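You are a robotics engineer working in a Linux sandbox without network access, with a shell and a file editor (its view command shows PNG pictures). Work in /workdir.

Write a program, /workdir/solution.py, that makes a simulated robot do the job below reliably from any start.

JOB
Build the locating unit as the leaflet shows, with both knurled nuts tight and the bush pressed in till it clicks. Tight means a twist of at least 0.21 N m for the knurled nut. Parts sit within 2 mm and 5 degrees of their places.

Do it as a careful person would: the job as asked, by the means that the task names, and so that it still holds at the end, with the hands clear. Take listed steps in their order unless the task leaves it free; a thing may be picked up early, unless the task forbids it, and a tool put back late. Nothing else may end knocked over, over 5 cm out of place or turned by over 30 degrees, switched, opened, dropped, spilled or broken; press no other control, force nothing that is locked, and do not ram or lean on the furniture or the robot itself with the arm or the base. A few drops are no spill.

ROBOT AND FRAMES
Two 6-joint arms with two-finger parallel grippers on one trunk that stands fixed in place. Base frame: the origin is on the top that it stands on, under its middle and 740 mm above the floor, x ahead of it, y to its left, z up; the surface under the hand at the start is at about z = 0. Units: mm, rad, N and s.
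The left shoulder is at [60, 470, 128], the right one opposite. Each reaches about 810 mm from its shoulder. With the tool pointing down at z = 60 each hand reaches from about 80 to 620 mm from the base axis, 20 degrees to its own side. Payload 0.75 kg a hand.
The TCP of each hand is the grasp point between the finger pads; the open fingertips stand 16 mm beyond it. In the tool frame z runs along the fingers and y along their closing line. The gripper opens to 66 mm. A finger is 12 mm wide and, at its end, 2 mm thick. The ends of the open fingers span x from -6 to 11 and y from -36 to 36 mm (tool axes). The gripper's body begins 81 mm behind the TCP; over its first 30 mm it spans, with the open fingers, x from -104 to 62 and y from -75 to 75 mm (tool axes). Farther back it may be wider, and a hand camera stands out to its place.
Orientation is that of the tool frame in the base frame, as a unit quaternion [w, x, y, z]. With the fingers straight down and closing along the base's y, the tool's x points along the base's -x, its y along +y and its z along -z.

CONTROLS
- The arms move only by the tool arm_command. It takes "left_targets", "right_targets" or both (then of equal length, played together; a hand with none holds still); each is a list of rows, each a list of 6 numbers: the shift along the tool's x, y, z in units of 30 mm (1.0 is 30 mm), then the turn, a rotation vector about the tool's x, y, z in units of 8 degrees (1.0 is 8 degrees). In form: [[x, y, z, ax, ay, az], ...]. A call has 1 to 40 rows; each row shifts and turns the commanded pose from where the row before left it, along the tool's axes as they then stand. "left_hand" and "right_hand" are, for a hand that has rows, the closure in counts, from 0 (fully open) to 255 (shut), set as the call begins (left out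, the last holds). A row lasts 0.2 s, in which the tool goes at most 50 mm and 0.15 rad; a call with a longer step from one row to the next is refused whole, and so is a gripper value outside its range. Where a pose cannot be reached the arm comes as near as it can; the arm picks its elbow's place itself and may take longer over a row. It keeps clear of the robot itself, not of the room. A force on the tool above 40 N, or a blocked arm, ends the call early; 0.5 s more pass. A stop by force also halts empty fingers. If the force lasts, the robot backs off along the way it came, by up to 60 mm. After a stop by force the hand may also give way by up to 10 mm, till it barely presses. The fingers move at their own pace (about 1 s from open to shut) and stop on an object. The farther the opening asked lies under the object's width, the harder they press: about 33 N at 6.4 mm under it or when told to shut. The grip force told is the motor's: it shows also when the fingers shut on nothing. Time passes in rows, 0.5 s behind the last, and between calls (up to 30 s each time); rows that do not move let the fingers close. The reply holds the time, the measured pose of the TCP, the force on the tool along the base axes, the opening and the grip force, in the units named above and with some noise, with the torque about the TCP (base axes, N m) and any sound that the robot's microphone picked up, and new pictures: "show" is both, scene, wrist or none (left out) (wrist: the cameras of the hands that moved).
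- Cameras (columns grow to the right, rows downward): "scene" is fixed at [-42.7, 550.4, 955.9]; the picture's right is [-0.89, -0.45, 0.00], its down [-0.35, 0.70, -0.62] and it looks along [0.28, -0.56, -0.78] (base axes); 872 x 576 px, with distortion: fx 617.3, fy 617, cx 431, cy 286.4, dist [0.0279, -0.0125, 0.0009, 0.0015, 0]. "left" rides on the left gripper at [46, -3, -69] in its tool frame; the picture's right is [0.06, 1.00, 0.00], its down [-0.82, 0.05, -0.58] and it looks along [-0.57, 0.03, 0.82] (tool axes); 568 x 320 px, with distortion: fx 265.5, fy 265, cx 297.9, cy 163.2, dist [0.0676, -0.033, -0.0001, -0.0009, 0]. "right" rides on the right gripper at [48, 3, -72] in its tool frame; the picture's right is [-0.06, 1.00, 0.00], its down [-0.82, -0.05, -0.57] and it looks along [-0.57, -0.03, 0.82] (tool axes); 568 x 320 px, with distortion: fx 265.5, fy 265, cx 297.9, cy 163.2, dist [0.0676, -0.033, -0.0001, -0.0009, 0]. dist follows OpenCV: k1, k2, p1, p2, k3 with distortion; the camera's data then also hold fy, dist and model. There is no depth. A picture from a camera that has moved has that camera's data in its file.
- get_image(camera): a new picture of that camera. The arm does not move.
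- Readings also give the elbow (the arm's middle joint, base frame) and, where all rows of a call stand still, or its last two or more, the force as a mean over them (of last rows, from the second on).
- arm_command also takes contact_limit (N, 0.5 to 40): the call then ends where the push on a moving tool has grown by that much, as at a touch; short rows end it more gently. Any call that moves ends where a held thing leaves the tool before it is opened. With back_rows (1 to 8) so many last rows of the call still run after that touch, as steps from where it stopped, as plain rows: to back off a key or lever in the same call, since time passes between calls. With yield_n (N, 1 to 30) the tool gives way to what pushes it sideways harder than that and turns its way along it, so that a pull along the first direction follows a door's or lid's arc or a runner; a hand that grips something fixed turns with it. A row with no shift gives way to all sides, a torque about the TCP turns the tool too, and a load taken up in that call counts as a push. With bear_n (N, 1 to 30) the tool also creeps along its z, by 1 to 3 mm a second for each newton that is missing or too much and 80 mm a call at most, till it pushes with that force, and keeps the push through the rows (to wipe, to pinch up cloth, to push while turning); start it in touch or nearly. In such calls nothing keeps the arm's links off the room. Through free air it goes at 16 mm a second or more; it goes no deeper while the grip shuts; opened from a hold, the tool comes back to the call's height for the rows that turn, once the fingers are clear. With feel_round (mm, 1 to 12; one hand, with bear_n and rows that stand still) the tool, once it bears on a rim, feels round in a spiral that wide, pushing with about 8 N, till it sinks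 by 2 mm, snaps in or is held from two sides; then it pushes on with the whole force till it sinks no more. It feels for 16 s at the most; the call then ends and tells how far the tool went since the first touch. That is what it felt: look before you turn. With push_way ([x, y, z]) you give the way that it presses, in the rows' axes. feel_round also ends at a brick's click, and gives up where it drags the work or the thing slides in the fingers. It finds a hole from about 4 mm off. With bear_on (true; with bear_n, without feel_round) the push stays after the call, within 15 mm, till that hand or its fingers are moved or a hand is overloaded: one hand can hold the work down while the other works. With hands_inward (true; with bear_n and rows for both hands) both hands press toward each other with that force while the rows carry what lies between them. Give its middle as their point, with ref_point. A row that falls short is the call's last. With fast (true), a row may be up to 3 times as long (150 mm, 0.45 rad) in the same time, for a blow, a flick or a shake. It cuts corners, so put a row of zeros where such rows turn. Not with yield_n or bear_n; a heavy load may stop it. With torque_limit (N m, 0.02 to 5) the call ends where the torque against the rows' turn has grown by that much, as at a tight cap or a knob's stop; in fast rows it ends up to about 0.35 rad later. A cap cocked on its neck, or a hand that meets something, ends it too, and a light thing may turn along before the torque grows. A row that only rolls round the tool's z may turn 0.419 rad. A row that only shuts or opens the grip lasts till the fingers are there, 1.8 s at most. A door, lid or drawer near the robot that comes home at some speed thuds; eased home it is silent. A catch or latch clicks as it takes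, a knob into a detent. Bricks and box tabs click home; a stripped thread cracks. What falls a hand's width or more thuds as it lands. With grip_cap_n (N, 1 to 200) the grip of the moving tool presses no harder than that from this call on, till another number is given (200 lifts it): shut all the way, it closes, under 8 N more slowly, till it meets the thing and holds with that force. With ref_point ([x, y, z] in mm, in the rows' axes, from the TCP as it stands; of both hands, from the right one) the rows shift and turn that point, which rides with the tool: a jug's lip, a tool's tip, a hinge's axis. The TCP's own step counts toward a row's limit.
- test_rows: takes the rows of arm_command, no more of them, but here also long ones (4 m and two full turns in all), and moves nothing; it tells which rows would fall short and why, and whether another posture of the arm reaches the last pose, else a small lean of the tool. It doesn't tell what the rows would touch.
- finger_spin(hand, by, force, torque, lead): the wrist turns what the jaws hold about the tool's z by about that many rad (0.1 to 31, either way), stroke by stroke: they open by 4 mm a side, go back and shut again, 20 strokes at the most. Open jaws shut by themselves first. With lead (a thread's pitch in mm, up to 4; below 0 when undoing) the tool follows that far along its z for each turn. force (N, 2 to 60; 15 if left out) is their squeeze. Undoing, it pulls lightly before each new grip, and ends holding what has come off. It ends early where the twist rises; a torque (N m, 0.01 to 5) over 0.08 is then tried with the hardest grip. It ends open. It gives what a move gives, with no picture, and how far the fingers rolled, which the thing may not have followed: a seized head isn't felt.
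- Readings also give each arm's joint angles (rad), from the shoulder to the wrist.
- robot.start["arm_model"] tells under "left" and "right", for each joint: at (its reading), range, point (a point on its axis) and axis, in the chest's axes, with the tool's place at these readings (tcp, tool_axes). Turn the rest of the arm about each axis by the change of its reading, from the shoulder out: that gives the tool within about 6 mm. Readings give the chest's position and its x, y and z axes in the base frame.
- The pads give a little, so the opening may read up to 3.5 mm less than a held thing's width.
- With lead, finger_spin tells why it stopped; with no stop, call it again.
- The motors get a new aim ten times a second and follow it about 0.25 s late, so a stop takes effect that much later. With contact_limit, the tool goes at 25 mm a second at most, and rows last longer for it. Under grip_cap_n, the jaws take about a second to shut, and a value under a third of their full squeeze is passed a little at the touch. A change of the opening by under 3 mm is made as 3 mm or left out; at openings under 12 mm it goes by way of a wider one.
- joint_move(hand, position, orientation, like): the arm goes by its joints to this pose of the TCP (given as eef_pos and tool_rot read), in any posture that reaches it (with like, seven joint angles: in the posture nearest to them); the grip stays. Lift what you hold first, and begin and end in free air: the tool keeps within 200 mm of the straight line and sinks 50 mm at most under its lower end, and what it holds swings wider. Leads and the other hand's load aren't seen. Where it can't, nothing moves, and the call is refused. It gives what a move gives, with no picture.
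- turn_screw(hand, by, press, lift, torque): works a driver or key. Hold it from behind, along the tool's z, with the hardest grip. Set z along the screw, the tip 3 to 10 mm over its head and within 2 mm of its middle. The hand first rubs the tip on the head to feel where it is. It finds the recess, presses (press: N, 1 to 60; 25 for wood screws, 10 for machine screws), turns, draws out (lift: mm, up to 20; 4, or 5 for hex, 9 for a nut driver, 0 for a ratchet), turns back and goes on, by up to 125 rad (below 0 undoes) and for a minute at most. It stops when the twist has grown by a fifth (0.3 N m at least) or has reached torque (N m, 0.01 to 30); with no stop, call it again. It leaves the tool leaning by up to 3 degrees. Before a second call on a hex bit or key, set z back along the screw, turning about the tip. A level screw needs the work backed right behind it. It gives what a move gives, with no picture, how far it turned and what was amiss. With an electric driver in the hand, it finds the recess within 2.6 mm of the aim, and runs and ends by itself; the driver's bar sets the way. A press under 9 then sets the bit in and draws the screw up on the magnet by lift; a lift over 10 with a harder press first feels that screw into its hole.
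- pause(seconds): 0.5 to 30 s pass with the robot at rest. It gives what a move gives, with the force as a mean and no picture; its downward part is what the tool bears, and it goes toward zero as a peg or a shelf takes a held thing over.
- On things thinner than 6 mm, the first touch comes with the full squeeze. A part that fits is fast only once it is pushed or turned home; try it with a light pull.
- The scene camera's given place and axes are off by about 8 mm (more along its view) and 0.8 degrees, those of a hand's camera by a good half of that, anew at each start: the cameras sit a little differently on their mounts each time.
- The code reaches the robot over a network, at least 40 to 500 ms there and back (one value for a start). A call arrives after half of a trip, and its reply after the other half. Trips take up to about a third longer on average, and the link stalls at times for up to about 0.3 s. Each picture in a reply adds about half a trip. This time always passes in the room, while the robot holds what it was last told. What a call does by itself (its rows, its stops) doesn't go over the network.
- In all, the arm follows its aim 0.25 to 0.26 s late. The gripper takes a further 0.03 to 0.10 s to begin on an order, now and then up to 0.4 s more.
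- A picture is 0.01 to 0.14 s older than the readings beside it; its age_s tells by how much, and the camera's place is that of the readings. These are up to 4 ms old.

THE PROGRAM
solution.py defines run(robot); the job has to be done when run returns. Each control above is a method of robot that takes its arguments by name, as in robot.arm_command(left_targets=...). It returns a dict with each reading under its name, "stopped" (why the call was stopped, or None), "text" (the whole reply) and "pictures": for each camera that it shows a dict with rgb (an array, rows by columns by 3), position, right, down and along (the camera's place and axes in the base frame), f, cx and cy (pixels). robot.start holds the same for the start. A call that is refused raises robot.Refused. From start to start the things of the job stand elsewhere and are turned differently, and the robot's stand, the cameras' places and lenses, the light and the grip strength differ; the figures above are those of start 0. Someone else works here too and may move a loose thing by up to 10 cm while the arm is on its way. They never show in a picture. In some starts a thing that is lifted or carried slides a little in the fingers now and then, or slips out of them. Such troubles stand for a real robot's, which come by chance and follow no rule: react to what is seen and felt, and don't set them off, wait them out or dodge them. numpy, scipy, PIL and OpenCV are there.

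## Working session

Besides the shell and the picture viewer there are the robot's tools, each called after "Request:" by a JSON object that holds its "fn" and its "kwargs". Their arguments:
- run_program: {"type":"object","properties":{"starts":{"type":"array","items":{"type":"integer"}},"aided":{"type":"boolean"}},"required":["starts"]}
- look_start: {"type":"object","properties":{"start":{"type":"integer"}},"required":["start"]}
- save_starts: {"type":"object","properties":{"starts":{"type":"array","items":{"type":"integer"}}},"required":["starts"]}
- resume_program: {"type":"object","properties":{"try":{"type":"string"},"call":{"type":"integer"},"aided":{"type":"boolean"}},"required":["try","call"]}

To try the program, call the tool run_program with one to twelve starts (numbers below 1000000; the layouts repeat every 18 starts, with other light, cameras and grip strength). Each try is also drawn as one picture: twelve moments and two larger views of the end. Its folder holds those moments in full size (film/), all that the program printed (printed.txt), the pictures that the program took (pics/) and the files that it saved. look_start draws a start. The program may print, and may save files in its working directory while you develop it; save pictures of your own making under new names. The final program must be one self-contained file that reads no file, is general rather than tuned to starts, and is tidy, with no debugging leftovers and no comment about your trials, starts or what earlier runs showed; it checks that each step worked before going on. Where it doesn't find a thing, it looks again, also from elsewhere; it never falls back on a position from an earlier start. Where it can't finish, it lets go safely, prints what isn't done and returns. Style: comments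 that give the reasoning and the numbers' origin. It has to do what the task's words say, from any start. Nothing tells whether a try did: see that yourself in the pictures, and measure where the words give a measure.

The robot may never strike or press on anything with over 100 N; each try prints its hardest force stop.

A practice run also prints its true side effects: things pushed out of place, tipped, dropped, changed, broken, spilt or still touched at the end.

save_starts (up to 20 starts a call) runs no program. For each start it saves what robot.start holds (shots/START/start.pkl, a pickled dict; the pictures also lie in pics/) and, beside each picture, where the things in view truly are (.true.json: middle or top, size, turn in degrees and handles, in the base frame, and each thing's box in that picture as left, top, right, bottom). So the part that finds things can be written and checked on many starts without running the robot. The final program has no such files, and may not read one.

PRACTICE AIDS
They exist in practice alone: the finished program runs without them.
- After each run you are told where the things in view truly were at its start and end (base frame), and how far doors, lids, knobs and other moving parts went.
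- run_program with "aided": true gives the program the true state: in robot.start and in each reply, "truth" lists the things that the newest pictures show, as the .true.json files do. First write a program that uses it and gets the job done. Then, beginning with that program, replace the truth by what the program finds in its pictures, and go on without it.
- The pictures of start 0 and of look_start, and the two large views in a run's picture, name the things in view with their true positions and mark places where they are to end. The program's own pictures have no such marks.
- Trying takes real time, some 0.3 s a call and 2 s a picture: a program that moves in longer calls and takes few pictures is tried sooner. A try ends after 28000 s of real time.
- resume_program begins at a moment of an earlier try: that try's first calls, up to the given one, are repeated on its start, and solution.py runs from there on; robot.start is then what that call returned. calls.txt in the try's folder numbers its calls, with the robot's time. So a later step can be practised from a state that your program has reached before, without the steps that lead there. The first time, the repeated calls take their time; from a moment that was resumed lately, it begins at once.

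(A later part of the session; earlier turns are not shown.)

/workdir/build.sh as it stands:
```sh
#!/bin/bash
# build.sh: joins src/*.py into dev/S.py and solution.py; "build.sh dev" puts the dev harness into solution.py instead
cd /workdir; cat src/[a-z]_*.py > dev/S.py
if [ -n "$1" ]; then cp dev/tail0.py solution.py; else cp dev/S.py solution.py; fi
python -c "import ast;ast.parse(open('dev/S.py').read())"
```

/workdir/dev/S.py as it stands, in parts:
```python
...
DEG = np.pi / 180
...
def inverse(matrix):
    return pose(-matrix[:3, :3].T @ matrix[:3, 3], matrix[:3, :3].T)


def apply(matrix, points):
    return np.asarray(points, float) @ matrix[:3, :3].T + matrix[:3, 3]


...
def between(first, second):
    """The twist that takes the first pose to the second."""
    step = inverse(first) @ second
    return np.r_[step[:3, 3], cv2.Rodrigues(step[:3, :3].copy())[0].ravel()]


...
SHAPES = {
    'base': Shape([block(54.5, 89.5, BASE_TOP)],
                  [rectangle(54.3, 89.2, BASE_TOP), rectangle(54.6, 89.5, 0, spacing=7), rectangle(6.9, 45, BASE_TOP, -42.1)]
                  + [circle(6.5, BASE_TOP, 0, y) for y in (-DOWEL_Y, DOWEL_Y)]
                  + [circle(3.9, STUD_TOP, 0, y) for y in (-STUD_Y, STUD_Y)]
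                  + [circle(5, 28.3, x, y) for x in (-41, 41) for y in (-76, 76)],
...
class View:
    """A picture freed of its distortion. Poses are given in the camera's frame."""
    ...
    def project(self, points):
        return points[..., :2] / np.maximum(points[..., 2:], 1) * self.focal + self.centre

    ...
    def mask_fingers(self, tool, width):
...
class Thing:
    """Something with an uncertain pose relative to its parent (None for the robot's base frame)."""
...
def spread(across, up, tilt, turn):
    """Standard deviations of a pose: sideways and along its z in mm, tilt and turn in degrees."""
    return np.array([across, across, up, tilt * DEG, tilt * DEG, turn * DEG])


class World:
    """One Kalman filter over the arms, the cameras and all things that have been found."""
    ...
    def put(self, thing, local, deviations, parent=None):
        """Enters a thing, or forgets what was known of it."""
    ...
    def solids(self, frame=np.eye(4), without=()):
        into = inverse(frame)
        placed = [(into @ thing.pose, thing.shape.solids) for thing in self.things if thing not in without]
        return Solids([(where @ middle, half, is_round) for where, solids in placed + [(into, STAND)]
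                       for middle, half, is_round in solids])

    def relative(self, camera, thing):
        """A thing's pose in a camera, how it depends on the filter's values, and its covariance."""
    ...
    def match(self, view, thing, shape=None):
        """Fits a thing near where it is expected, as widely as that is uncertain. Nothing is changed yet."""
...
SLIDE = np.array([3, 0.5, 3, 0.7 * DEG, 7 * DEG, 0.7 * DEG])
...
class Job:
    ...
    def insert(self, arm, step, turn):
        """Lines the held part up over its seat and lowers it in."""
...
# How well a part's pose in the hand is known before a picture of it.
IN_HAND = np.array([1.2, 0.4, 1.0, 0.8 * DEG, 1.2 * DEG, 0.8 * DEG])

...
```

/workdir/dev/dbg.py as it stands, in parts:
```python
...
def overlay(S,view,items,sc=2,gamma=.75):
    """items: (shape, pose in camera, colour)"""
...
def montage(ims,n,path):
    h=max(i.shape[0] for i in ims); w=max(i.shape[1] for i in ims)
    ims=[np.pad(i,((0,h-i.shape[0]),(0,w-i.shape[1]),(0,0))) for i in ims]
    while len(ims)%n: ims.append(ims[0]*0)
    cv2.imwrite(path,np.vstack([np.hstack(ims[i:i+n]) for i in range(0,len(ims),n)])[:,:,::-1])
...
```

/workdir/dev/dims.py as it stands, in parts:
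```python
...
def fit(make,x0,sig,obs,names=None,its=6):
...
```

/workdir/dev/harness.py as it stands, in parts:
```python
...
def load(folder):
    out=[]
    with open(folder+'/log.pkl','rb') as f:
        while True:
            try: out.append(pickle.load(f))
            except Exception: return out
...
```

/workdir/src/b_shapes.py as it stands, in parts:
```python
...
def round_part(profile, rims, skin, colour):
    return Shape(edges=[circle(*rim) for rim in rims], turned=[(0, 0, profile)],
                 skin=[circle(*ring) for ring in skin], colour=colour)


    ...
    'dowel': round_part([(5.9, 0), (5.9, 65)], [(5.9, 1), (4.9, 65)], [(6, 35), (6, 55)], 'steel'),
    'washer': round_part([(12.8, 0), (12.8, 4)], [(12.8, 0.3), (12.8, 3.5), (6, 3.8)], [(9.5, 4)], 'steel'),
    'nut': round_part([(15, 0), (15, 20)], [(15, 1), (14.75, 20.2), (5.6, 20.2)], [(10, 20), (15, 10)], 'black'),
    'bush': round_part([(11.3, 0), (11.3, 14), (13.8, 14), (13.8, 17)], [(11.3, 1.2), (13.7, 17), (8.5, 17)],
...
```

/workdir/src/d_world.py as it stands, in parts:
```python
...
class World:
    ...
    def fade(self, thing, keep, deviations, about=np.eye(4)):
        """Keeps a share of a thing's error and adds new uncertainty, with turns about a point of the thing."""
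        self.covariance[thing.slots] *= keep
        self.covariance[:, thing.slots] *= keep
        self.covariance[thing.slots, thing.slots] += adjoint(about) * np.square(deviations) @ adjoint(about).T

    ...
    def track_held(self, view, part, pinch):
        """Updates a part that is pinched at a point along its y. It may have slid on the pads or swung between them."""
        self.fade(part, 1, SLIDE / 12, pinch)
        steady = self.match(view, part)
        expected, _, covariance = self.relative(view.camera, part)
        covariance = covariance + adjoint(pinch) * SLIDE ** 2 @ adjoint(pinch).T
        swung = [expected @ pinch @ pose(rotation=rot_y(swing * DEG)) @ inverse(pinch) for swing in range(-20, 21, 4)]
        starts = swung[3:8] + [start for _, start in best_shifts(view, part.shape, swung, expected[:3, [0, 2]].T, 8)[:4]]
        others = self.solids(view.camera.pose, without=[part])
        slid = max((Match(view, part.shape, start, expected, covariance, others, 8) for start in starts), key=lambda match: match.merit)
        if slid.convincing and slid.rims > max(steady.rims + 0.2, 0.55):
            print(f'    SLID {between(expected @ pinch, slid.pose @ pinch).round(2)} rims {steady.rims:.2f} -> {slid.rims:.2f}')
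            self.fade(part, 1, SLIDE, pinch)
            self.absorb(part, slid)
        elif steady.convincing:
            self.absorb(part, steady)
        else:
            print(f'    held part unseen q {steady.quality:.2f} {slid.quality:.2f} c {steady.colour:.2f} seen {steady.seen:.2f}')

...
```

```bash
cd /workdir && cat dev/harness.py dev/cfg.py dev/tail0.py dev/est.py dev/lg.py dev/ov.py dev/ed.py dev/dims.py tmp/n1.py; nproc; free -g
```

```text
"""dev harness: logs every call, draws overlays, keeps checkpoints for resume_program"""
import os, re, sys, time, pickle, traceback, builtins
os.environ['OMP_NUM_THREADS']='1'
import numpy as np, cv2
import S, dbg, cfg
cv2.setNumThreads(1)
try:
    import threadpoolctl; threadpoolctl.threadpool_limits(1)
except Exception: pass
G=dict(n=0,job=None,view=None,truth={},t=0,out='.')
def pack(r):
    r=dict(r)
    if 'pictures' in r: r['pictures']={k:dict(p,rgb=cv2.imencode('.png',p['rgb'])[1]) for k,p in r['pictures'].items()}
    return r
def unpack(r):
    r=dict(r)
    if 'pictures' in r: r['pictures']={k:dict(p,rgb=cv2.imdecode(p['rgb'],1)) for k,p in r['pictures'].items()}
    return r
def load(folder):
    out=[]
    with open(folder+'/log.pkl','rb') as f:
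        while True:
            try: out.append(pickle.load(f))
            except Exception: return out
def flush_view():
    if G['view'] is None or G['job'] is None: return
    n,v=G['view']; G['view']=None; W=G['job'].world; cam=v.camera.pose; items=[]
    for t in W.things:
        if t.kind and len(t.shape.fixed_edges): items.append((t.shape,S.inverse(cam)@t.pose,(0,255,0) if t.parent is not None and t.parent.kind is None else (255,0,255),W.solids(cam,[t])))
    im=dbg.overlay(S,v,items,2); cv2.putText(im,str(n),(6,24),0,.8,(255,255,0),2)
    os.makedirs(G['out']+'/ov',exist_ok=True); cv2.imwrite(f"{G['out']}/ov/{n:04d}.jpg",im[:,:,::-1],[1,88])
class Proxy:
    def __init__(s,robot):
        s._r=robot; s.start=robot.start; s.Refused=robot.Refused; s._f=open('log.pkl','ab'); s._log('start',{},robot.start)
    def _log(s,name,kw,r):
        pickle.dump((G['n'],name,kw,pack(r) if isinstance(r,dict) else r),s._f); s._f.flush()
        if isinstance(r,dict):
            G['t']=r.get('time_s',G['t']); G['last']=r
            if r.get('truth'): G['truth']=r['truth']
    def __getattr__(s,name):
        def call(**kw):
            flush_view(); G['n']+=1
            try: r=getattr(s._r,name)(**kw)
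            except s.Refused as e: s._log(name,kw,str(e)); print('REFUSED',name,e); raise
            s._log(name,kw,r)
            odd=[l for l in r['text'].split('\n') if not re.match(r'(time_s|left|right|chest|truth)',l)]
            if (odd or r.get('stopped')) and name!='test_rows': print('   !!',name,r.get('stopped'),' / '.join(odd)[:400])
            return r
        return call
    def __reduce__(s): return (type(None),())
class Replay(Proxy):
    def __init__(s,log,n=0):
        s._l={e[0]:e for e in log}; s.start=unpack(log[0][3]); s.Refused=type('Refused',(Exception,),{}); G['n']=n
    def __getattr__(s,name):
        def call(**kw):
            flush_view(); G['n']+=1
            if G['n'] not in s._l or s._l[G['n']][1]!=name: raise SystemExit(f"replay ends at {G['n']}")
            r=s._l[G['n']][3]
            if isinstance(r,str): raise s.Refused(r)
            if kw.get('show')=='wrist' and not r['pictures']: raise SystemExit(f"replay diverges at {G['n']}")
            G['t']=r.get('time_s',G['t']); G['last']=r
            if r.get('truth'): G['truth']=r['truth']
            return unpack(r)
        return call
def checkpoint(tag):
    job=G['job']; os.makedirs(G['out']+'/ck',exist_ok=True)
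    for a in job.arms: a.reply={k:v for k,v in a.reply.items() if k!='pictures'}
    pickle.dump(job,open(f"{G['out']}/ck/{G['n']}.pkl",'wb')); print('== checkpoint',tag)
def restore(path,robot):
    job=pickle.load(open(path,'rb')); job.robot=robot
    for a in job.arms: a.robot=robot
    for t in job.world.things:
        if t.kind: t.shape=S.SHAPES[t.kind]
    G['job']=job; return job
def truth_of(kind):
    T=G['truth']; T=T.get('things',[]) if isinstance(T,dict) else T
    return [(t['centre'],t['yaw'],t['tilt'],t['foot_top_z']) for t in T if t['name']==dbg.NAMES.get(kind,kind)]
def report(job,start):
    T=dbg.truths(start%18); out=[]
    for t in job.world.things:
        if t.kind and t.kind!='rails':
            tt=T.get(dbg.NAMES.get(t.kind,t.kind))
            e=min((t.pose[:3,3]-(*x['centre'][:2],x['foot_top_z'][0]) for x in tt),key=np.linalg.norm) if tt else None
            out.append(f"{t.kind}{'@' if e is None else ' '}{','.join('%.0f'%x for x in (t.pose[:3,3] if e is None else e))}")
    print(' | '.join(out),'MISSING',job.missing())
    for a in job.arms: print(a.hand,np.degrees(a.joints.offsets).round(1),a.camera.local[:3,3].round(1))
def install():
    if G.get('installed'): return
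    G['installed']=True
    real=builtins.print
    def stamped(*a,**k): real(f"[{G['n']} {G['t']:.0f}s]",*a,**k,flush=True)
    S.print=stamped; globals()['print']=stamped
    view=S.Arm._view
    def _view(s,r): v=view(s,r); G['view']=(G['n'],v); return v
    S.Arm._view=_view
    init=S.Job.__init__
    def _init(s,r): init(s,r); G['job']=s
    S.Job.__init__=_init
    cfg.install(sys.modules[__name__])
def run(robot):
    install(); G['start']=int(os.getcwd().split('start')[-1].split('_')[0]); t0=time.process_time()
    try: cfg.main(sys.modules[__name__],Proxy(robot))
    except Exception: print(traceback.format_exc())
    flush_view(); print('cpu %.0f s'%(time.process_time()-t0))
import S, numpy as np
RESUME=None   # path of a checkpoint
UPTO=99
def install(H):
    do=S.Job.do
    def _do(s,step):
        H.checkpoint(step.kind); do(s,step)
        t=min(H.truth_of(step.kind),key=lambda t:np.linalg.norm(np.array(t[0][:2])-step.part.pose[:2,3]),default=None)
        H.print('   TRUTH',step.kind,t,'seat',(s.base.pose@step.seat)[:3,3].round(1))
    S.Job.do=_do
def main(H,robot):
    if RESUME:
        job=H.restore(RESUME,robot); H.G['n']=int(RESUME.split('/')[-1][:-4])
    else:
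        job=S.Job(robot); job.prepare(); H.report(job,H.G['start'])
    for step in job.steps[:UPTO]:
        if not step.part: job.do(step)
    H.checkpoint('end')
import sys
sys.path.insert(0, '/workdir/dev')


def run(robot):
    import harness
    harness.run(robot)
# est.py RUN [ck ...]: estimator-only replay of the held-part views of a run, against the truth
import sys,glob,os; sys.path.insert(0,'/workdir/dev')
import S,harness as H; from dbg import *
H.G['out']='/workdir/tmp/rp'; H.install()
run=glob.glob(f'/workdir/runs/{sys.argv[1]}*')[0]; L=H.load(run); cks=sorted(int(os.path.basename(f)[:-4]) for f in glob.glob(run+'/ck/*'))
for n0,n1 in zip(cks,cks[1:]+[10**6]):
    if len(sys.argv)>2 and str(n0) not in sys.argv[2:]: continue
    job=H.restore(f'{run}/ck/{n0}.pkl',None); todo=[s for s in job.steps if not s.part]
    if not todo: break
    kind=todo[0].kind; W=job.world; closing=False; out=[]
    for n,name,kw,r in L:
        if not n0<n<=n1 or isinstance(r,str) or name!='arm_command': continue
        H.flush_view(); H.G['n']=n; H.G['truth']=r.get('truth') or H.G['truth']
        arm=job.arms[0] if 'left_targets' in kw else job.arms[1]; arm.note(r); cmd=kw.get(arm.hand+'_hand')
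        near=min(job.loose(kind),key=lambda t:np.linalg.norm(t.pose[:3,3]-arm.tool.pose[:3,3]),default=None)
        if cmd==255 and not arm.held and near:
            rel=S.inverse(near.pose)@arm.tool.pose; turn=S.heading(rel[:3,1])-np.pi/2
            if near.shape.period: turn=round(turn/np.pi)*np.pi
            z=S.rot_z(-turn)@rel[:3,2]; job.attach(arm,near,turn,np.arctan2(z[0],-z[2]))
        elif cmd is not None and cmd<255 and arm.held:
            p=arm.held; arm.held=None
            if p.pose[2,3]>3.9 and np.linalg.norm(p.pose[:2,3]-job.base.pose[:2,3])<60: break
            W.put(p,S.pose((*p.pose[:2,3],0),S.rot_z(S.heading(p.pose[:3,0]))),S.spread(2,.3,.2,3))
        if r['pictures']:
            v=arm._view(H.unpack(r))
            if arm.held:
                try: job.watch(arm,v)
                except S.Trouble as e: print(e); break
                p=arm.held; c=S.apply(p.pose,(0,0,p.shape.height/2)); t=min(H.truth_of(kind),key=lambda t:np.linalg.norm(t[0]-c),default=None)
                if t: out.append(f"{n}:{','.join('%.0f'%x for x in c-t[0]+1e-9)} t{np.degrees(np.arccos(p.pose[2,2])):.0f}/{t[2]}")
            elif near: W.fade(near,1,S.spread(1,0,0,1)); W.track(v,near)
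    print(kind,' | '.join(out).replace('-0','0'))
import sys,glob; sys.path.insert(0,'/workdir/dev')
import harness as H, numpy as np,re
# lg.py RUN from to hand [kind]
L=H.load(glob.glob(f'/workdir/runs/{sys.argv[1]}*')[0]); a,b,h=int(sys.argv[2]),int(sys.argv[3]),sys.argv[4]
for n,name,kw,r in L:
    if a<=n<=b:
        k={x:(len(y) if 'targets' in x else y) for x,y in kw.items() if x not in('show','like','position','orientation','hand')}
        if isinstance(r,str): print(n,name,k,r); continue
        if h+'_eef_pos' not in r: print(n,name,r['text'][:200]); continue
        odd=[l for l in r['text'].split('\n') if not re.match(r'(time_s|left|right|chest|truth)',l)]
        T=r.get('truth') or []; T=T.get('things',[]) if isinstance(T,dict) else T
        t=[(t['centre'],t['yaw'],t['tilt']) for t in T if len(sys.argv)>5 and sys.argv[5] in t['name']]
        print(n,'%.0f'%r['time_s'],name[:8],list(k.values()),r[h+'_eef_pos'],'F',r[h+'_contact_force'],'T',r[h+'_wrist_torque'],'w',r[h+'_width'],r[h+'_finger_force'],'q6',r[h+'_joint angles'][6],' / '.join(odd)[:230],t or '')
import sys,glob; sys.path.insert(0,'/workdir/dev')
from dbg import *
# ov.py RUN n n n ... [s=scale] [c=cols] [crop=x0,y0,x1,y1 in picture px]
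o=dict(a.split('=') for a in sys.argv if '=' in a); A=[a for a in sys.argv[1:] if '=' not in a]
d=A[0] if '/' in A[0] else glob.glob(f'/workdir/runs/{A[0]}*')[0]; ims=[]
for n in A[1:]:
    im=cv2.imread(f'{d}/ov/{int(n):04d}.jpg')[:,:,::-1]
    if 'crop' in o:
        x0,y0,x1,y1=[2*int(x) for x in o['crop'].split(',')]; im=im[y0:y1,x0:x1].copy(); cv2.putText(im,n,(4,16),0,.6,(255,255,0),2)
    s=float(o.get('s',.75)); ims.append(cv2.resize(im,None,fx=s,fy=s,interpolation=cv2.INTER_AREA if s<1 else cv2.INTER_CUBIC))
montage(ims,int(o.get('c',2)),'/workdir/tmp/a.png')
def sub(p,a,b):
    import glob
    p=glob.glob(f'/workdir/src/{p}_*.py')[0] if len(p)==1 else p
    s=open(p).read(); assert s.count(a)>=1,('MISSING',p,a[:70]); open(p,'w').write(s.replace(a,b))
def cut(p,a,b,new):
    """replaces from the start of a up to the start of b"""
    import glob
    p=glob.glob(f'/workdir/src/{p}_*.py')[0]; s=open(p).read(); i=s.index(a); j=s.index(b,i+1) if b else len(s); open(p,'w').write(s[:i]+new+s[j:])
"""fits a shape's sizes to views with known poses. obs: list of (view, pose in camera, others, key, sigma6)"""
import numpy as np, S
def fit(make,x0,sig,obs,names=None,its=6):
    x=np.array(x0,float); sig=np.array(sig,float); n=len(x); keys=sorted({o[3] for o in obs}); K={k:n+2*i for i,k in enumerate(keys)}
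    N=n+2*len(keys); z=np.zeros(N); z[:n]=x; z0=z.copy(); pri=np.r_[sig,np.full(N-n,.7)]; D=[np.zeros(6) for o in obs]
    for it in range(its):
        H=np.diag(1/pri**2); b=-(z-z0)/pri**2; width=[1.5,1.2,1,.8,.7,.6,.6,.6][it]; sh=make(*z[:n]); shs=[make(*(z[:n]+1e-4*np.eye(n)[j])) for j in range(n)]; st=[]; qs=[]
        for (v,M0,others,key,s6),d in zip(obs,D):
            k=K[key]; M=S.moved(M0@S.pose((z[k],z[k+1],0)),d); eye=S.inverse(M)[:3,3]
            def allE(s):
                h=s.body.hide; s.body.hide=lambda p,e:np.zeros(len(p),bool); E=s.edges(eye); s.body.hide=h; return E
            E=allE(sh); Es=[allE(s) for s in shs]
            if any(len(e)!=len(E) for e in Es): st.append(None); continue
            P=S.apply(M,E[:,:3]); ok=~sh.body.hide(E[:,:3],eye)&v.shows(P)&~others.hide(P,np.zeros(3))
            if ok.sum()<12: st.append(None); continue
            P=P[ok]; R=M[:3,:3]; px=v.project(P); nr=v.normals(P,E[ok,3:]@R.T); pull=nr*v.focal/P[:,2:]; pull=np.c_[pull,-(pull*P[:,:2]).sum(1)/P[:,2]]@R
            Jp=np.c_[pull,np.cross(E[ok,:3],pull)]; J=np.zeros((len(P),N)); J[:,k:k+2]=pull[:,:2]
            for j in range(n): J[:,j]=((Es[j][ok,:3]-E[ok,:3])*1e4*pull).sum(1)
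            o,s=v.crossings(px,nr,4,sh.contrast); near=s*np.exp(-.5*(o/width)**2); t=near.sum(1)+1e-9; r=(near*o).sum(1)/t; w=t/(t+.25)*min(1,60/len(P))/.4**2
            qs.append((s*(abs(o)<.5)).max(1).mean())
            A=Jp.T@(Jp*w[:,None])+np.diag(1/s6**2); B=Jp.T@(J*w[:,None]); a=Jp.T@(w*r)-d/s6**2; Ai=np.linalg.inv(A)
            H+=J.T@(J*w[:,None])-B.T@Ai@B; b+=J.T@(w*r)-B.T@Ai@a; st.append((Ai,B,a))
        dz=np.linalg.solve(H,b); z+=dz
        for d,s in zip(D,st):
            if s: d+=s[0]@(s[2]-s[1]@dz)
    sd=np.sqrt(np.diag(np.linalg.inv(H)))[:n]
    print(len(qs),'views q(.5px) %.2f'%np.mean(qs),' '.join(f'{nm}={a:.2f}±{s:.2f}' for nm,a,s in zip(make.__code__.co_varnames,z,sd)))
    return z[:n]
c=S.circle; rp=S.round_part
def plate(t):
    return lambda hx=62,hy=20,tx=62,ty=20,r1=5.7,r2=6.25,x1=48,x2=26: S.Shape([S.block(62,20,t)],[S.rectangle(tx,ty,t),S.rectangle(hx,hy,0)]+[c(r,t,s*x) for s in(-1,1) for x,r in((x1,r1),(x2,r2))])
MAKE={
 'washer':lambda R=13,rt=12.8,ri=6,t=4:rp([(R,0),(R,t)],[(R,0),(rt,t),(ri,t)],[],None),
 'nut':lambda R=15,rb=14.7,rt=14.5,ri=6,t=20:rp([(R,0),(R,20)],[(rb,0),(rt,t),(ri,t)],[],None),
 'dowel':lambda R=6,rb=5.5,rt=5.3,t=65:rp([(R,0),(R,65)],[(rb,0),(rt,t)],[],None),
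 'bush':lambda R=11,rb=10.7,rf=14,zf=14,rt=13.7,ri=8.5,t=17:rp([(R,0),(R,zf),(rf,zf),(rf,t)],[(rb,0),(rf,zf),(rt,t),(ri,t)],[],None),
 'ring':lambda R=17,rt=16.8,ri=8.5,t=12:rp([(R,0),(R,t)],[(R,0),(rt,t),(ri,t)],[],None),
 'pin':lambda rs=7.5,zs=27,R=11.3,r1=11.3,r2=8.7,rt=4,t=74:rp([(rs,0),(rs,zs),(R,zs),(r1,56),(r2,66),(rt,t)],[(rs,0),(R,zs),(rt,t)],[],None),
 'riser':plate(30),'blue shim':plate(5),'red shim':plate(3),
 'retainer':lambda hx=62,hy=20,tx=62,ty=20,r1=5.7,r2=6.25,rc=12.3,w1=14,w2=17.5,wz=14:S.Shape([S.block(62,20,14)],[S.rectangle(tx,ty,14),S.rectangle(hx,hy,0),c(rc,14),c(w1,wz),c(w2,wz)]+[c(r,14,s*x) for s in(-1,1) for x,r in((48,r1),(26,r2))]),
 'base':lambda tx=54.3,ty=89.3,bx=55,by=90,lx=-42.1,lw=6.9,ll=45,hr=6.5,sr=4,st=90,R=5,wr=5.1,wz=28,wx=41,wy=76,sy=48,dy=26:S.Shape([S.block(54.5,89.5,24)],[S.rectangle(tx,ty,24),S.rectangle(bx,by,0,spacing=7),S.rectangle(lw,ll,24,lx)]+[c(hr,24,0,y) for y in(-dy,dy)]+[c(sr,st,0,y) for y in(-sy,sy)]+[c(wr,wz,x,y) for x in(-wx,wx) for y in(-wy,wy)],turned=[(0,y,[(R,24),(R,st)]) for y in(-sy,sy)]),
 'board':lambda tx=129.6,ty=74.6,bx=130,by=75:S.Shape([S.block(130,75,22)],[S.rectangle(tx,ty,22,spacing=6),S.rectangle(bx,by,0,spacing=12)]),
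}
import sys; sys.path.insert(0,'/workdir/dev')
import S; from dbg import *
ims=[]; th=S.World.track_held
want=eval(sys.argv[1]); sys.argv=sys.argv[:1]+sys.argv[2:]
def f(s,v,p,pinch):
    import harness as H
    if H.G['n'] in want:
        e=s.relative(v.camera,p)[0]; m=s.match(v,p); c=v.project(S.apply(e,(0,0,p.shape.height/2))).astype(int)
        im=overlay(S,v,[(p.shape,e,(0,255,0)),(p.shape,m.pose,(255,0,255))],5,.45); ims.append(im[max(0,5*(c[1]-70)):5*(c[1]+70),5*(c[0]-70):5*(c[0]+70)])
        print(H.G['n'],S.between(e,m.pose),m.quality,m.rims)
S.World.track_held=f
exec(open('/workdir/dev/est.py').read())
montage(ims,2,'/workdir/tmp/a.png')
2
               total        used        free      shared  buff/cache   available
Mem:               3           0           3           0           0           3
Swap:              0           0           0
```

View /workdir/start0/pics/000_scene.png

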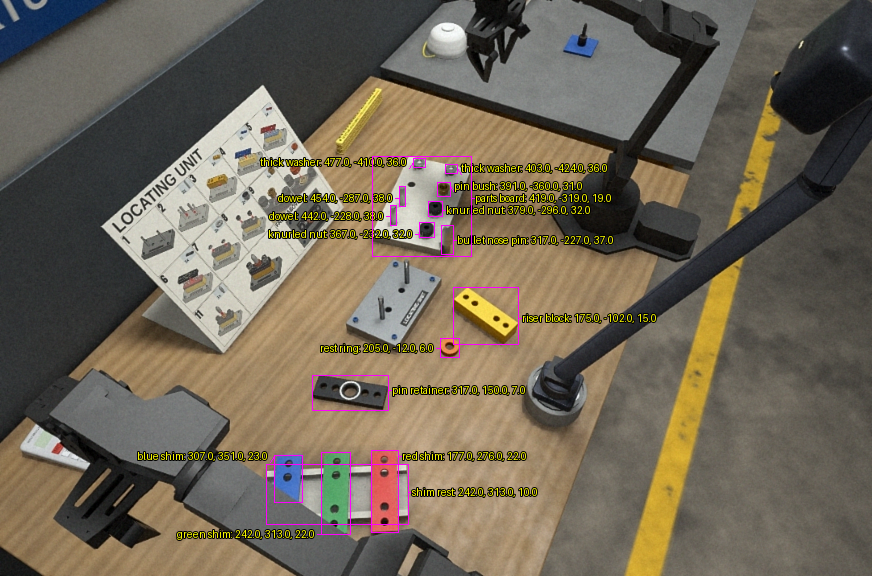

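```bash
cd /workdir && cat dev/dbg.py tmp/d1.py; ls runs/011_start0/ck runs/011_start2/ck; tail -30 runs/011_start0/printed.txt
```

```text
import numpy as np, cv2, pickle, json
np.set_printoptions(precision=2, suppress=True, linewidth=200)
def overlay(S,view,items,sc=2,gamma=.75):
    """items: (shape, pose in camera, colour)"""
    im=((np.clip(view.image,0,255)/255)**gamma*255); im[view.valid==0]*=(1,.7,1)
    im=cv2.resize(im.astype(np.uint8),None,fx=sc,fy=sc,interpolation=cv2.INTER_CUBIC)
    for it in items:
        shape,M,col=it[:3]
        E=shape.edges(S.inverse(M)[:3,3]); P=S.apply(M,E[:,:3]); ok=view.shows(P)
        if len(it)>3 and it[3] is not None: ok&=~it[3].hide(P,np.zeros(3))
        for u in (view.project(P[ok])+.5)*sc-.5: cv2.circle(im,tuple(int(x) for x in u.round()),0 if sc<3 else 1,col,-1)
    return im
def montage(ims,n,path):
    h=max(i.shape[0] for i in ims); w=max(i.shape[1] for i in ims)
    ims=[np.pad(i,((0,h-i.shape[0]),(0,w-i.shape[1]),(0,0))) for i in ims]
    while len(ims)%n: ims.append(ims[0]*0)
    cv2.imwrite(path,np.vstack([np.hstack(ims[i:i+n]) for i in range(0,len(ims),n)])[:,:,::-1])
def campose(S,p):
    u,_,v=np.linalg.svd(np.array([p['right'],p['down'],p['along']]).T); return S.pose(p['position'],u@v)
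NAMES={'riser':'riser block','retainer':'pin retainer','ring':'rest ring','pin':'bullet nose pin','board':'parts board','nut':'knurled nut','bush':'pin bush','washer':'thick washer'}
def truths(i):
    D={}
    for c in ['scene','left','right']:
        for t in json.load(open(f'/workdir/shots/{i}/pics/000_{c}.true.json'))['things']: D[(t['name'],tuple(t['centre']))]=t
    out={}
    for k in sorted(D): out.setdefault(k[0],[]).append(D[k])
    return out
import sys,time; sys.path.insert(0,'/workdir/dev')
import S,dims; from dbg import *
obs={}
for i in(6,13,16,4):
    data,things=pickle.load(open(f'tmp/rec{i}.pkl','rb')); L=pickle.load(open(f'runs/{"004" if i==4 else "005"}_start{i}/log.pkl','rb'))
    W=S.World()
    for k,M in things: W.put(S.Thing(k),M,np.zeros(6))
    for d in data:
        v=S.View(L[d['k']]['pictures'][d['h']],None); v.mask_fingers(S.inverse(d['mount']),d['width'])
        for j,(th,m) in enumerate(zip(W.things,d['ms'])):
            if m[1]>.6 and m[2]>.6 and m[5]<300 and m[4]<5.5 and len(obs.get(th.kind,[]))<130 and (th.kind!='base' or d['k']%2): obs.setdefault(th.kind,[]).append((v,S.inverse(d['cam'])@th.pose,W.solids(d['cam'],[th]),(i,j),S.spread(.3,.3,.1,.1)))
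for k,mk in dims.MAKE.items():
    print(k,end=': '); dims.fit(mk,np.array(mk.__defaults__)+.013,[1.5]*len(mk.__defaults__),obs[k])
runs/011_start0/ck:
100.pkl
119.pkl
136.pkl
153.pkl
172.pkl
188.pkl
31.pkl
48.pkl
78.pkl

runs/011_start2/ck:
111.pkl
130.pkl
148.pkl
179.pkl
212.pkl
34.pkl
52.pkl
69.pkl
92.pkl
right_width: 25.8
right_finger_force: 15.7
right_joint angles: [1.011, 0.726, 0.0, 0.913, 0.056, 1.501, 3.011]
right_elbow: [190.0, -263.0, 313.1]
chest position: [0.0, -0.1, 128.0]
chest axes: [[1.0, 0.0, 0.0], [0.0, 1.0, 0.0], [0.0, 0.0, 1.0]]
fingers rolled: 0.052
strokes: 3
stopped: the arm has no room for the strokes
[207 765s]    !! arm_command stopped in row 6 (right hand): the force on the tool passed its limit at 40 N (the readings are from after the stop); the commanded pose is now the measured one stops so far: 1, the hardest at 40 N / stopped in row 6 (right hand): the force on the tool passed its limit at 40 N (the readings are from after the stop); the commanded pose is now the measured one
[207 765s] Traceback (most recent call last):
  File "/workdir/dev/harness.py", line 102, in run
    try: cfg.main(sys.modules[__name__],Proxy(robot))
         ~~~~~~~~^^^^^^^^^^^^^^^^^^^^^^^^^^^^^^^^^^^^
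  File "/workdir/dev/cfg.py", line 17, in main
    if not step.part: job.do(step)
                      ~~~~~~^^^^^^
  File "/workdir/dev/cfg.py", line 7, in _do
    H.checkpoint(step.kind); do(s,step)
                             ~~^^^^^^^^
  File "/workdir/dev/S.py", line 1345, in do
    view = arm.glide(arm.within_reach(raised(arm.aim, 35)), 5, look=True)
  File "/workdir/dev/S.py", line 881, in glide
    return self.follow(self.line(self.aim, target, step), **options)
           ~~~~~~~~~~~^^^^^^^^^^^^^^^^^^^^^^^^^^^^^^^^^^^^^^^^^^^^^^
  File "/workdir/dev/S.py", line 858, in follow
    raise Trouble(f"the {self.hand} arm was stopped: {reply['stopped'] or 'out of reach'}")
S.Trouble: the right arm was stopped: stopped in row 6 (right hand): the force on the tool passed its limit at 40 N (the readings are from after the stop); the commanded pose is now the measured one

[207 765s] cpu 24 s
```

```bash
cd /workdir && export OMP_NUM_THREADS=1 OPENBLAS_NUM_THREADS=1 && cat > tmp/crops.py <<'E'
import sys,time; sys.path.insert(0,'/workdir/dev')
import S; from dbg import *
kind=sys.argv[1]; out=[]
for i in(6,13,16,4):
    data,things=pickle.load(open(f'tmp/rec{i}.pkl','rb')); L=pickle.load(open(f'runs/{"004" if i==4 else "005"}_start{i}/log.pkl','rb'))
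    for d in data:
        for j,((k,M),m) in enumerate(zip(things,d['ms'])):
            if k==kind and m[1]>.6 and m[5]<260:
                e=S.inverse(d['cam'])@M; eye=S.inverse(e)[:3,3]; tilt=np.degrees(np.arctan2(np.hypot(*eye[:2]),eye[2]))
                out.append((e[2,3],tilt,i,d['k'],d['h'],e,L[d['k']]['pictures'][d['h']]))
print(sorted((round(o[0]),round(o[1])) for o in out))
out.sort(key=lambda o:o[0]-float(sys.argv[2])*o[1]); ims=[]
for o in out[:12]:
    v=S.View(o[6],None); c=v.project(S.apply(o[5],(0,0,S.SHAPES[kind].height/2))); r=int(max(24,S.SHAPES[kind].height*.7)*v.focal[0]/o[0])
    im=np.pad(v.image,((100,100),(100,100),(0,0)))[int(c[1])+100-r:int(c[1])+100+r,int(c[0])+100-r:int(c[0])+100+r]
    im=cv2.resize(((np.clip(im,0,255)/255)**.55*255).astype(np.uint8),(330,330),interpolation=cv2.INTER_CUBIC); cv2.putText(im,'%d %d'%o[:2],(4,16),0,.6,(255,0,0),2); ims.append(im)
montage(ims,4,'tmp/a.png')
E
python tmp/crops.py nut 2
```

```text
[(127, 29), (149, 12), (163, 22), (163, 39), (166, 20), (168, 8), (168, 45), (172, 6), (178, 14), (178, 28), (179, 16), (179, 30), (184, 38), (185, 27), (192, 19), (194, 12), (194, 21), (194, 22), (194, 47), (198, 50), (202, 8), (202, 49), (208, 16), (209, 23), (209, 36), (210, 29), (212, 3), (213, 29), (213, 44), (213, 46), (215, 43), (216, 12), (216, 23), (220, 19), (221, 41), (223, 26), (226, 36), (228, 30), (231, 34), (231, 40), (233, 9), (233, 27), (234, 20), (236, 50), (237, 38), (239, 24), (239, 32), (243, 48), (243, 48), (245, 29), (245, 52), (247, 39), (249, 6), (249, 19), (249, 25), (249, 54), (251, 10), (251, 57), (253, 19), (253, 30), (254, 36), (255, 41), (258, 8), (258, 16), (258, 47), (259, 51)]
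```

View /workdir/tmp/a.png

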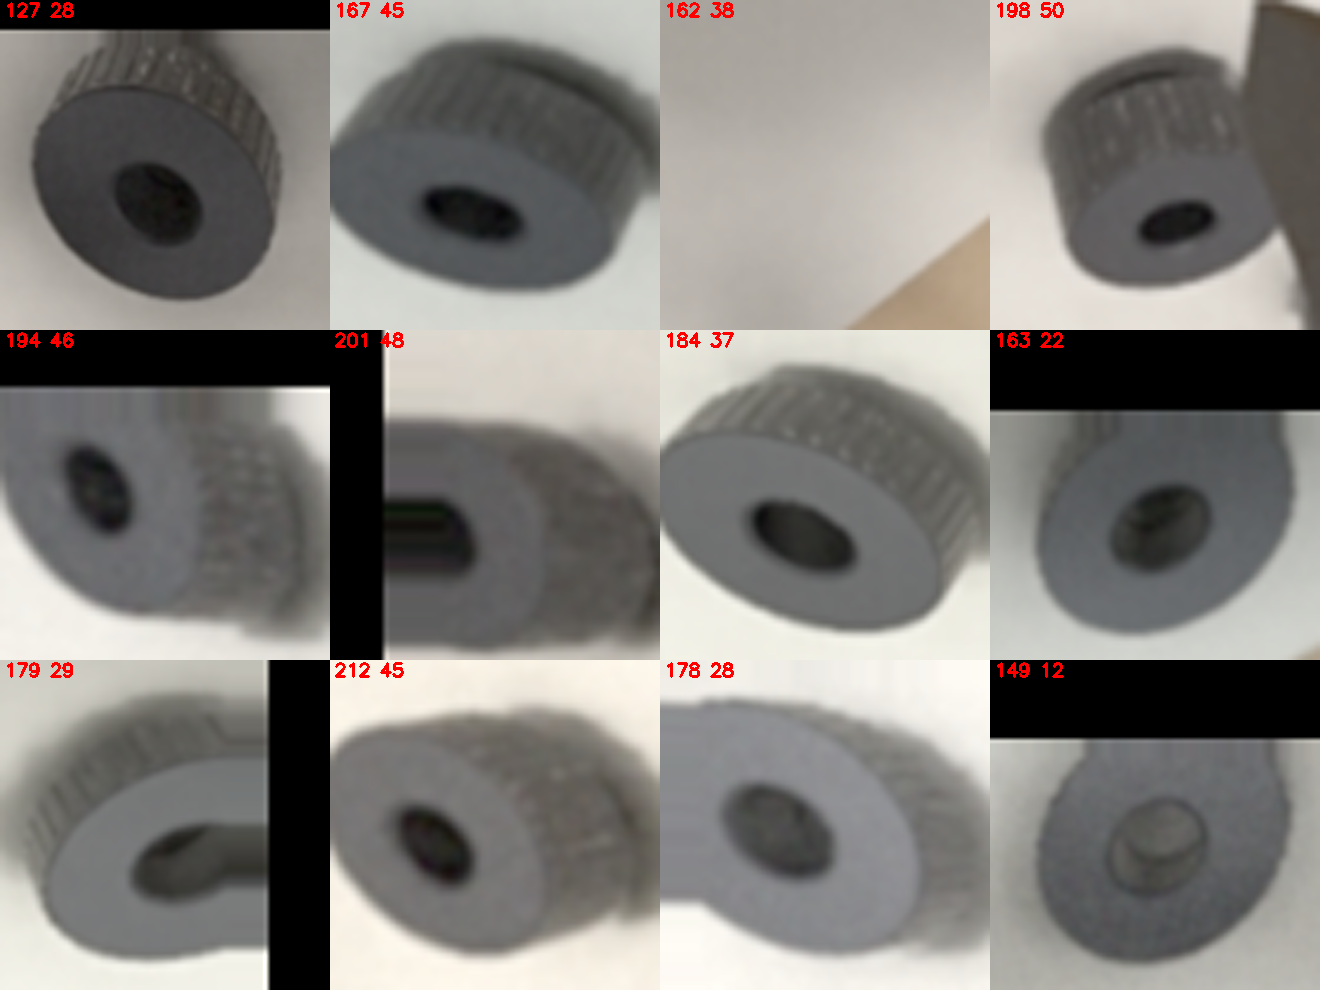

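```bash
cd /workdir && export OMP_NUM_THREADS=1 OPENBLAS_NUM_THREADS=1 && sed -i 's/v.normals(P,E\[ok,3:\]@R.T)/v.normals(P,E[ok,3:6]@R.T)/' dev/dims.py && cat > tmp/d2.py <<'E'
import sys,time; sys.path.insert(0,'/workdir/dev')
import S,dims; from dbg import *
obs={}
for i in(6,13,16,4):
    data,things=pickle.load(open(f'tmp/rec{i}.pkl','rb')); L=pickle.load(open(f'runs/{"004" if i==4 else "005"}_start{i}/log.pkl','rb'))
    W=S.World()
    for k,M in things: W.put(S.Thing(k),M,np.zeros(6))
    for d in data:
        v=None
        for j,(th,m) in enumerate(zip(W.things,d['ms'])):
            if th.kind in('nut','washer') and m[1]>.6 and m[2]>.5 and m[5]<260 and m[4]<5.5:
                if v is None: v=S.View(L[d['k']]['pictures'][d['h']],None); v.mask_fingers(S.inverse(d['mount']),d['width'])
                obs.setdefault(th.kind,[]).append((v,S.inverse(d['cam'])@th.pose,W.solids(d['cam'],[th]),(i,j),S.spread(.3,.3,.1,.1)))
rp=S.round_part
for z0 in (3,4,5,6,7):
    mk=lambda R=15,zk=z0,rt=14.6,ri=5.3,t=20:rp([(R,5),(R,20)],[(R,zk),(rt,t),(ri,t)],[],None)
    dims.fit(mk,np.array(mk.__defaults__)+.013,[1.5]*5,obs['nut'])
mk=lambda R=13,zb=0.3,rt=12.8,ri=6,t=3.8:rp([(R,0),(R,4)],[(R,zb),(rt,t),(ri,t)],[],None)
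dims.fit(mk,np.array(mk.__defaults__)+.013,[1.5]*5,obs['washer'])
E
python tmp/d2.py; python tmp/crops.py washer 1
```

```text
63 views q(.5px) 0.60 R=15.09±0.01 zk=5.75±0.10 rt=14.74±0.01 ri=5.70±0.01 t=20.01±0.08
63 views q(.5px) 0.62 R=15.13±0.01 zk=6.56±0.10 rt=14.75±0.01 ri=5.71±0.01 t=20.03±0.08
63 views q(.5px) 0.64 R=15.14±0.01 zk=6.82±0.10 rt=14.75±0.01 ri=5.71±0.01 t=20.04±0.08
63 views q(.5px) 0.64 R=15.14±0.01 zk=6.93±0.10 rt=14.75±0.01 ri=5.72±0.01 t=20.04±0.08
63 views q(.5px) 0.64 R=15.15±0.01 zk=7.00±0.10 rt=14.75±0.01 ri=5.72±0.01 t=20.05±0.08
37 views q(.5px) 0.61 R=12.76±0.02 zb=0.96±0.14 rt=12.69±0.01 ri=5.94±0.02 t=4.17±0.13
[(119, 32), (150, 23), (155, 18), (157, 40), (160, 17), (161, 6), (162, 52), (170, 40), (171, 27), (174, 7), (181, 33), (183, 7), (183, 29), (189, 4), (195, 17), (200, 54), (202, 13), (206, 31), (208, 21), (210, 31), (214, 16), (215, 41), (230, 34), (230, 34), (235, 25), (236, 37), (237, 46), (240, 36), (245, 35), (248, 25), (249, 52), (250, 14), (256, 44), (257, 33), (257, 47), (258, 22), (259, 17)]
```

View /workdir/tmp/a.png

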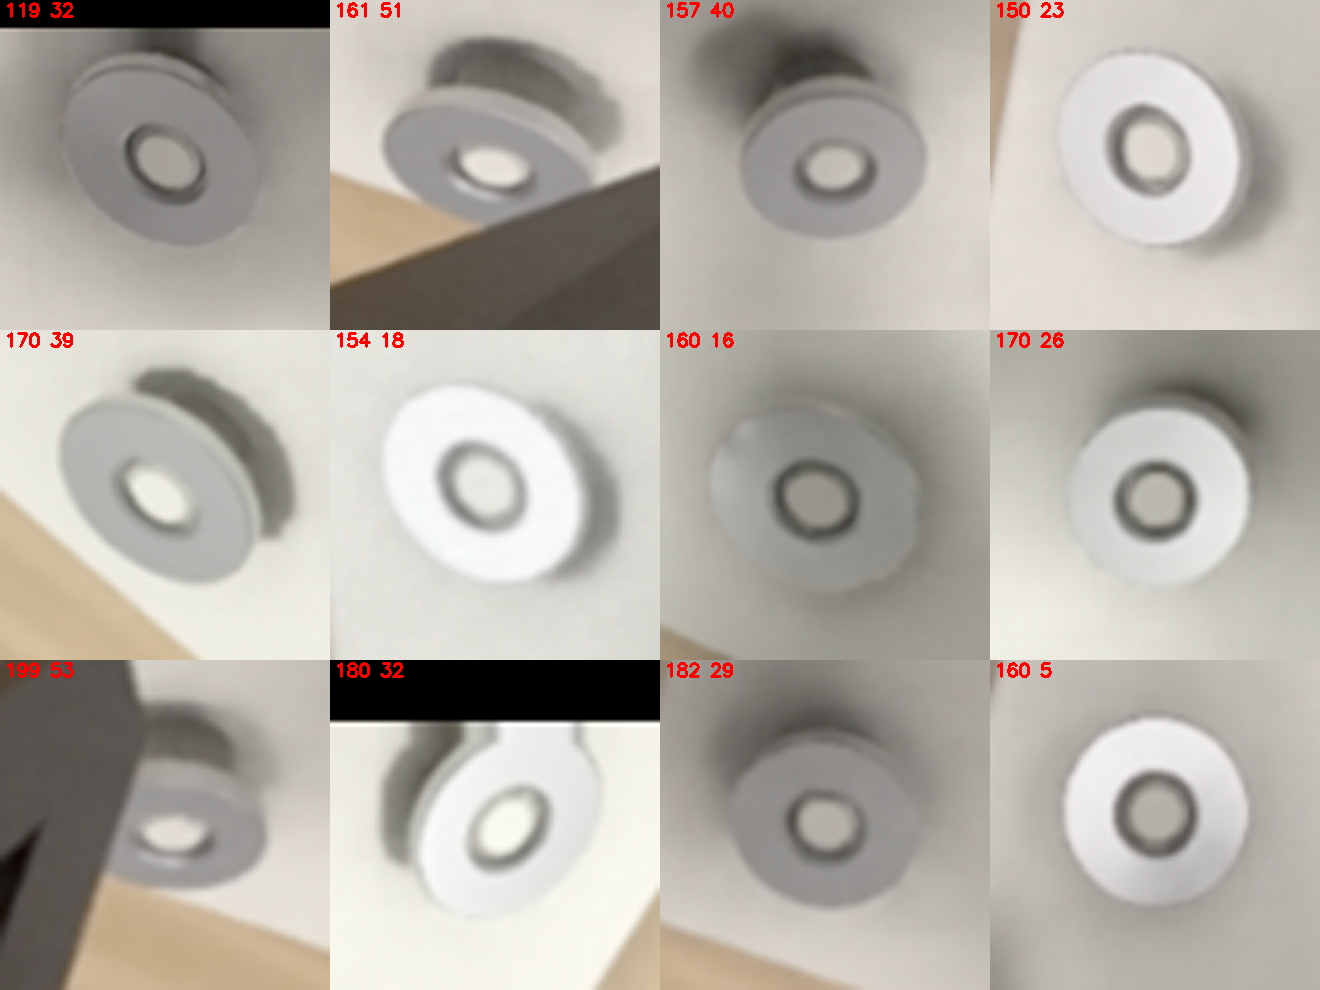

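```bash
cd /workdir && export OMP_NUM_THREADS=1 OPENBLAS_NUM_THREADS=1 && python - <<'E'
import sys; sys.path.insert(0,'dev'); from ed import *
sub('b',"round_part([(15, 0), (15, 20)], [(15, 1), (14.75, 20.2), (5.6, 20.2)], [(10, 20), (15, 10)], 'black')","round_part([(11, 0), (11, 7), (15.05, 7), (15.05, 20)], [(15.05, 7), (14.7, 20), (5.4, 20)], [(10, 20), (15.1, 13)], 'black')")
sub('b',"[(12.8, 0.3), (12.8, 3.5), (6, 3.8)]","[(12.8, 0.5), (12.7, 3.9), (5.7, 4)]")
sub('d',"        self.fade(part, 1, SLIDE / 12, pinch)\n","")
sub('d',"elif steady.convincing:","elif steady.seen > 0.15 and steady.quality > 0.5:")
sub('g',"IN_HAND = np.array([1.2, 0.4, 1.0, 0.8 * DEG, 1.2 * DEG, 0.8 * DEG])","IN_HAND = np.array([0.8, 0.4, 0.8, 0.6 * DEG, 0.8 * DEG, 0.6 * DEG])")
E
./build.sh dev; python dev/est.py 011_start0; python dev/est.py 011_start2
```

```text
dowel 40:-1,0,0 t1/1 | 41:-1,-1,1 t4/3 | 42:-1,-1,0 t1/2 | 46:-1,0,0 t1/1
[64 0s]     SLID [-3.45  0.05 -8.24  0.01 -0.08  0.  ] rims 0.38 -> 0.64
dowel 56:1,0,0 t1/0 | 57:-1,-1,0 t7/7 | 58:-1,-1,0 t7/6 | 62:-1,1,-1 t6/9 | 64:-2,-2,-8 t3/8 | 68:-2,-1,-9 t3/10 | 70:-1,-2,-9 t4/10 | 71:-1,1,-9 t10/2 | 76:-1,2,-10 t9/0
riser 86:-2,-1,-2 t1/1 | 87:-1,0,0 t0/0 | 88:-2,0,-1 t0/0 | 98:-2,0,-1 t0/0
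blue shim 109:-1,-1,0 t0/0 | 110:-1,-1,2 t0/1 | 111:-1,-1,1 t1/1 | 117:-1,-2,0 t0/0
red shim 127:-1,0,1 t0/0 | 128:-1,-1,1 t0/0 | 129:-1,-1,1 t0/1 | 134:-1,-2,0 t0/1
retainer 144:-1,-1,-1 t1/0 | 145:-1,-1,1 t1/1 | 146:-1,0,0 t1/1 | 151:-1,-1,0 t0/0
washer 162:0,-1,0 t1/1 | 163:-2,0,1 t1/1 | 164:-2,-1,1 t0/1 | 165:-2,-1,1 t1/1 | 166:-2,-1,1 t1/1 | 167:-2,-1,1 t1/1 | 170:-2,-1,1 t1/1
washer 180:0,0,1 t1/0 | 181:-1,-1,1 t1/1 | 182:-1,0,1 t0/0 | 183:0,0,1 t0/0 | 186:0,-1,1 t0/1
[207 0s]     held part unseen q 0.39 0.50 c 0.92 seen 0.57
nut 196:0,0,0 t0/0 | 197:-1,-1,1 t1/1 | 198:-1,-2,0 t0/1 | 199:-1,-1,1 t1/1 | 200:-1,-1,1 t1/1 | 202:-1,-1,1 t1/1 | 207:-2,-4,-13 t1/0
dowel 43:-1,-2,1 t0/0 | 44:-1,-3,0 t0/0 | 45:-2,-2,0 t0/1 | 46:-1,-3,0 t0/1 | 50:-1,-2,0 t0/0
dowel 61:-1,-1,0 t1/0 | 62:0,-1,0 t0/0 | 63:-1,-2,-1 t2/2 | 67:-1,-2,-1 t1/1
riser 78:0,-2,0 t1/1 | 79:-1,-2,0 t0/1 | 80:0,-2,0 t1/1 | 90:0,-2,-1 t0/0
blue shim 100:0,-1,0 t0/0 | 101:-1,-2,0 t0/1 | 102:-1,-2,-1 t0/0 | 103:-1,-1,0 t0/0 | 109:-1,-3,-1 t0/0
red shim 119:-1,-1,0 t0/0 | 120:-1,-1,0 t1/1 | 121:-1,-2,0 t0/0 | 122:-1,-2,1 t0/1 | 123:-1,-1,0 t0/0 | 128:-1,-2,0 t0/1
retainer 138:-2,-2,0 t1/1 | 139:-1,-2,0 t1/1 | 140:-1,-2,0 t1/1 | 141:0,-2,0 t0/0 | 146:-1,-3,-1 t0/0
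[177 0s]     SLID [ 0.18  0.09 -0.56  0.    0.15  0.  ] rims 0.60 -> 0.92
washer 157:0,-2,0 t1/0 | 158:-1,-2,-1 t1/1 | 171:-1,-2,1 t1/1 | 172:0,-2,1 t1/1 | 173:-1,-1,1 t2/3 | 174:-2,-1,1 t1/2 | 177:-1,-1,1 t6/7
[188 0s]     SLID [ 2.08  0.19 -3.98  0.   -0.24 -0.  ] rims 0.70 -> 0.90
washer 188:1,1,-4 t14/0 | 189:1,-4,-5 t14/1 | 190:1,-5,-6 t15/1 | 193:0,-4,-6 t14/0 | 195:1,-5,-6 t15/1 | 196:0,-4,-5 t14/0 | 199:1,-5,-6 t14/0 | 201:1,-5,-5 t14/1 | 204:1,-4,-6 t14/0 | 206:1,-5,-5 t14/1 | 210:1,-4,-6 t14/1
nut 221:-1,-2,0 t2/1 | 222:0,-2,-1 t3/3 | 234:-2,-1,-1 t0/1 | 235:0,-2,0 t2/2 | 236:0,-2,0 t2/2 | 237:0,-2,0 t1/2 | 239:0,-2,0 t1/0
```

```bash
cd /workdir && export OMP_NUM_THREADS=1 OPENBLAS_NUM_THREADS=1 && cat > tmp/n2.py <<'E'
import sys; sys.path.insert(0,'/workdir/dev')
import S; from dbg import *
ims=[]; th=S.World.track_held
want=eval(sys.argv[1]); sys.argv=sys.argv[:1]+sys.argv[2:]
def f(s,v,p,pinch):
    import harness as H
    if H.G['n'] in want:
        e=s.relative(v.camera,p)[0]; m=s.match(v,p); c=v.project(S.apply(e,(0,0,p.shape.height/2))).astype(int)
        th(s,v,p,pinch); e2=s.relative(v.camera,p)[0]
        im=overlay(S,v,[(p.shape,m.pose,(0,255,0)),(p.shape,e2,(255,0,255))],5,.45); ims.append(im[max(0,5*(c[1]-65)):5*(c[1]+65),5*(c[0]-65):5*(c[0]+65)])
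        print(H.G['n'],S.between(e,m.pose),m.quality,m.rims)
    else: th(s,v,p,pinch)
S.World.track_held=f
exec(open('/workdir/dev/est.py').read())
montage(ims,2,'/workdir/tmp/a.png')
E
python tmp/n2.py '(157,171,188,189)' 011_start2 148 179
```

```text
157 [-0.05 -0.13  0.44 -0.   -0.01 -0.  ] 0.8065072989610466 0.8065072989610466
171 [-0.63  0.06  0.96 -0.    0.   -0.  ] 0.8569481264391847 0.8569481264391847
[177 0s]     SLID [ 0.18  0.09 -0.56  0.    0.15  0.  ] rims 0.60 -> 0.92
washer 157:0,-2,0 t1/0 | 158:-1,-2,-1 t1/1 | 171:-1,-2,1 t1/1 | 172:0,-2,1 t1/1 | 173:-1,-1,1 t2/3 | 174:-2,-1,1 t1/2 | 177:-1,-1,1 t6/7
[188 0s]     SLID [ 2.08  0.19 -3.98  0.   -0.24 -0.  ] rims 0.70 -> 0.90
188 [ 0.17  0.12  0.38 -0.   -0.   -0.  ] 0.6956844102810157 0.6956844102810157
189 [ 0.57 -0.26 -0.43  0.   -0.02  0.  ] 0.7894736842105263 0.7735849056603774
washer 188:1,1,-4 t14/0 | 189:1,-4,-5 t14/1 | 190:1,-5,-6 t15/1 | 193:0,-4,-6 t14/0 | 195:1,-5,-6 t15/1 | 196:0,-4,-5 t14/0 | 199:1,-5,-6 t14/0 | 201:1,-5,-5 t14/1 | 204:1,-4,-6 t14/0 | 206:1,-5,-5 t14/1 | 210:1,-4,-6 t14/1
```

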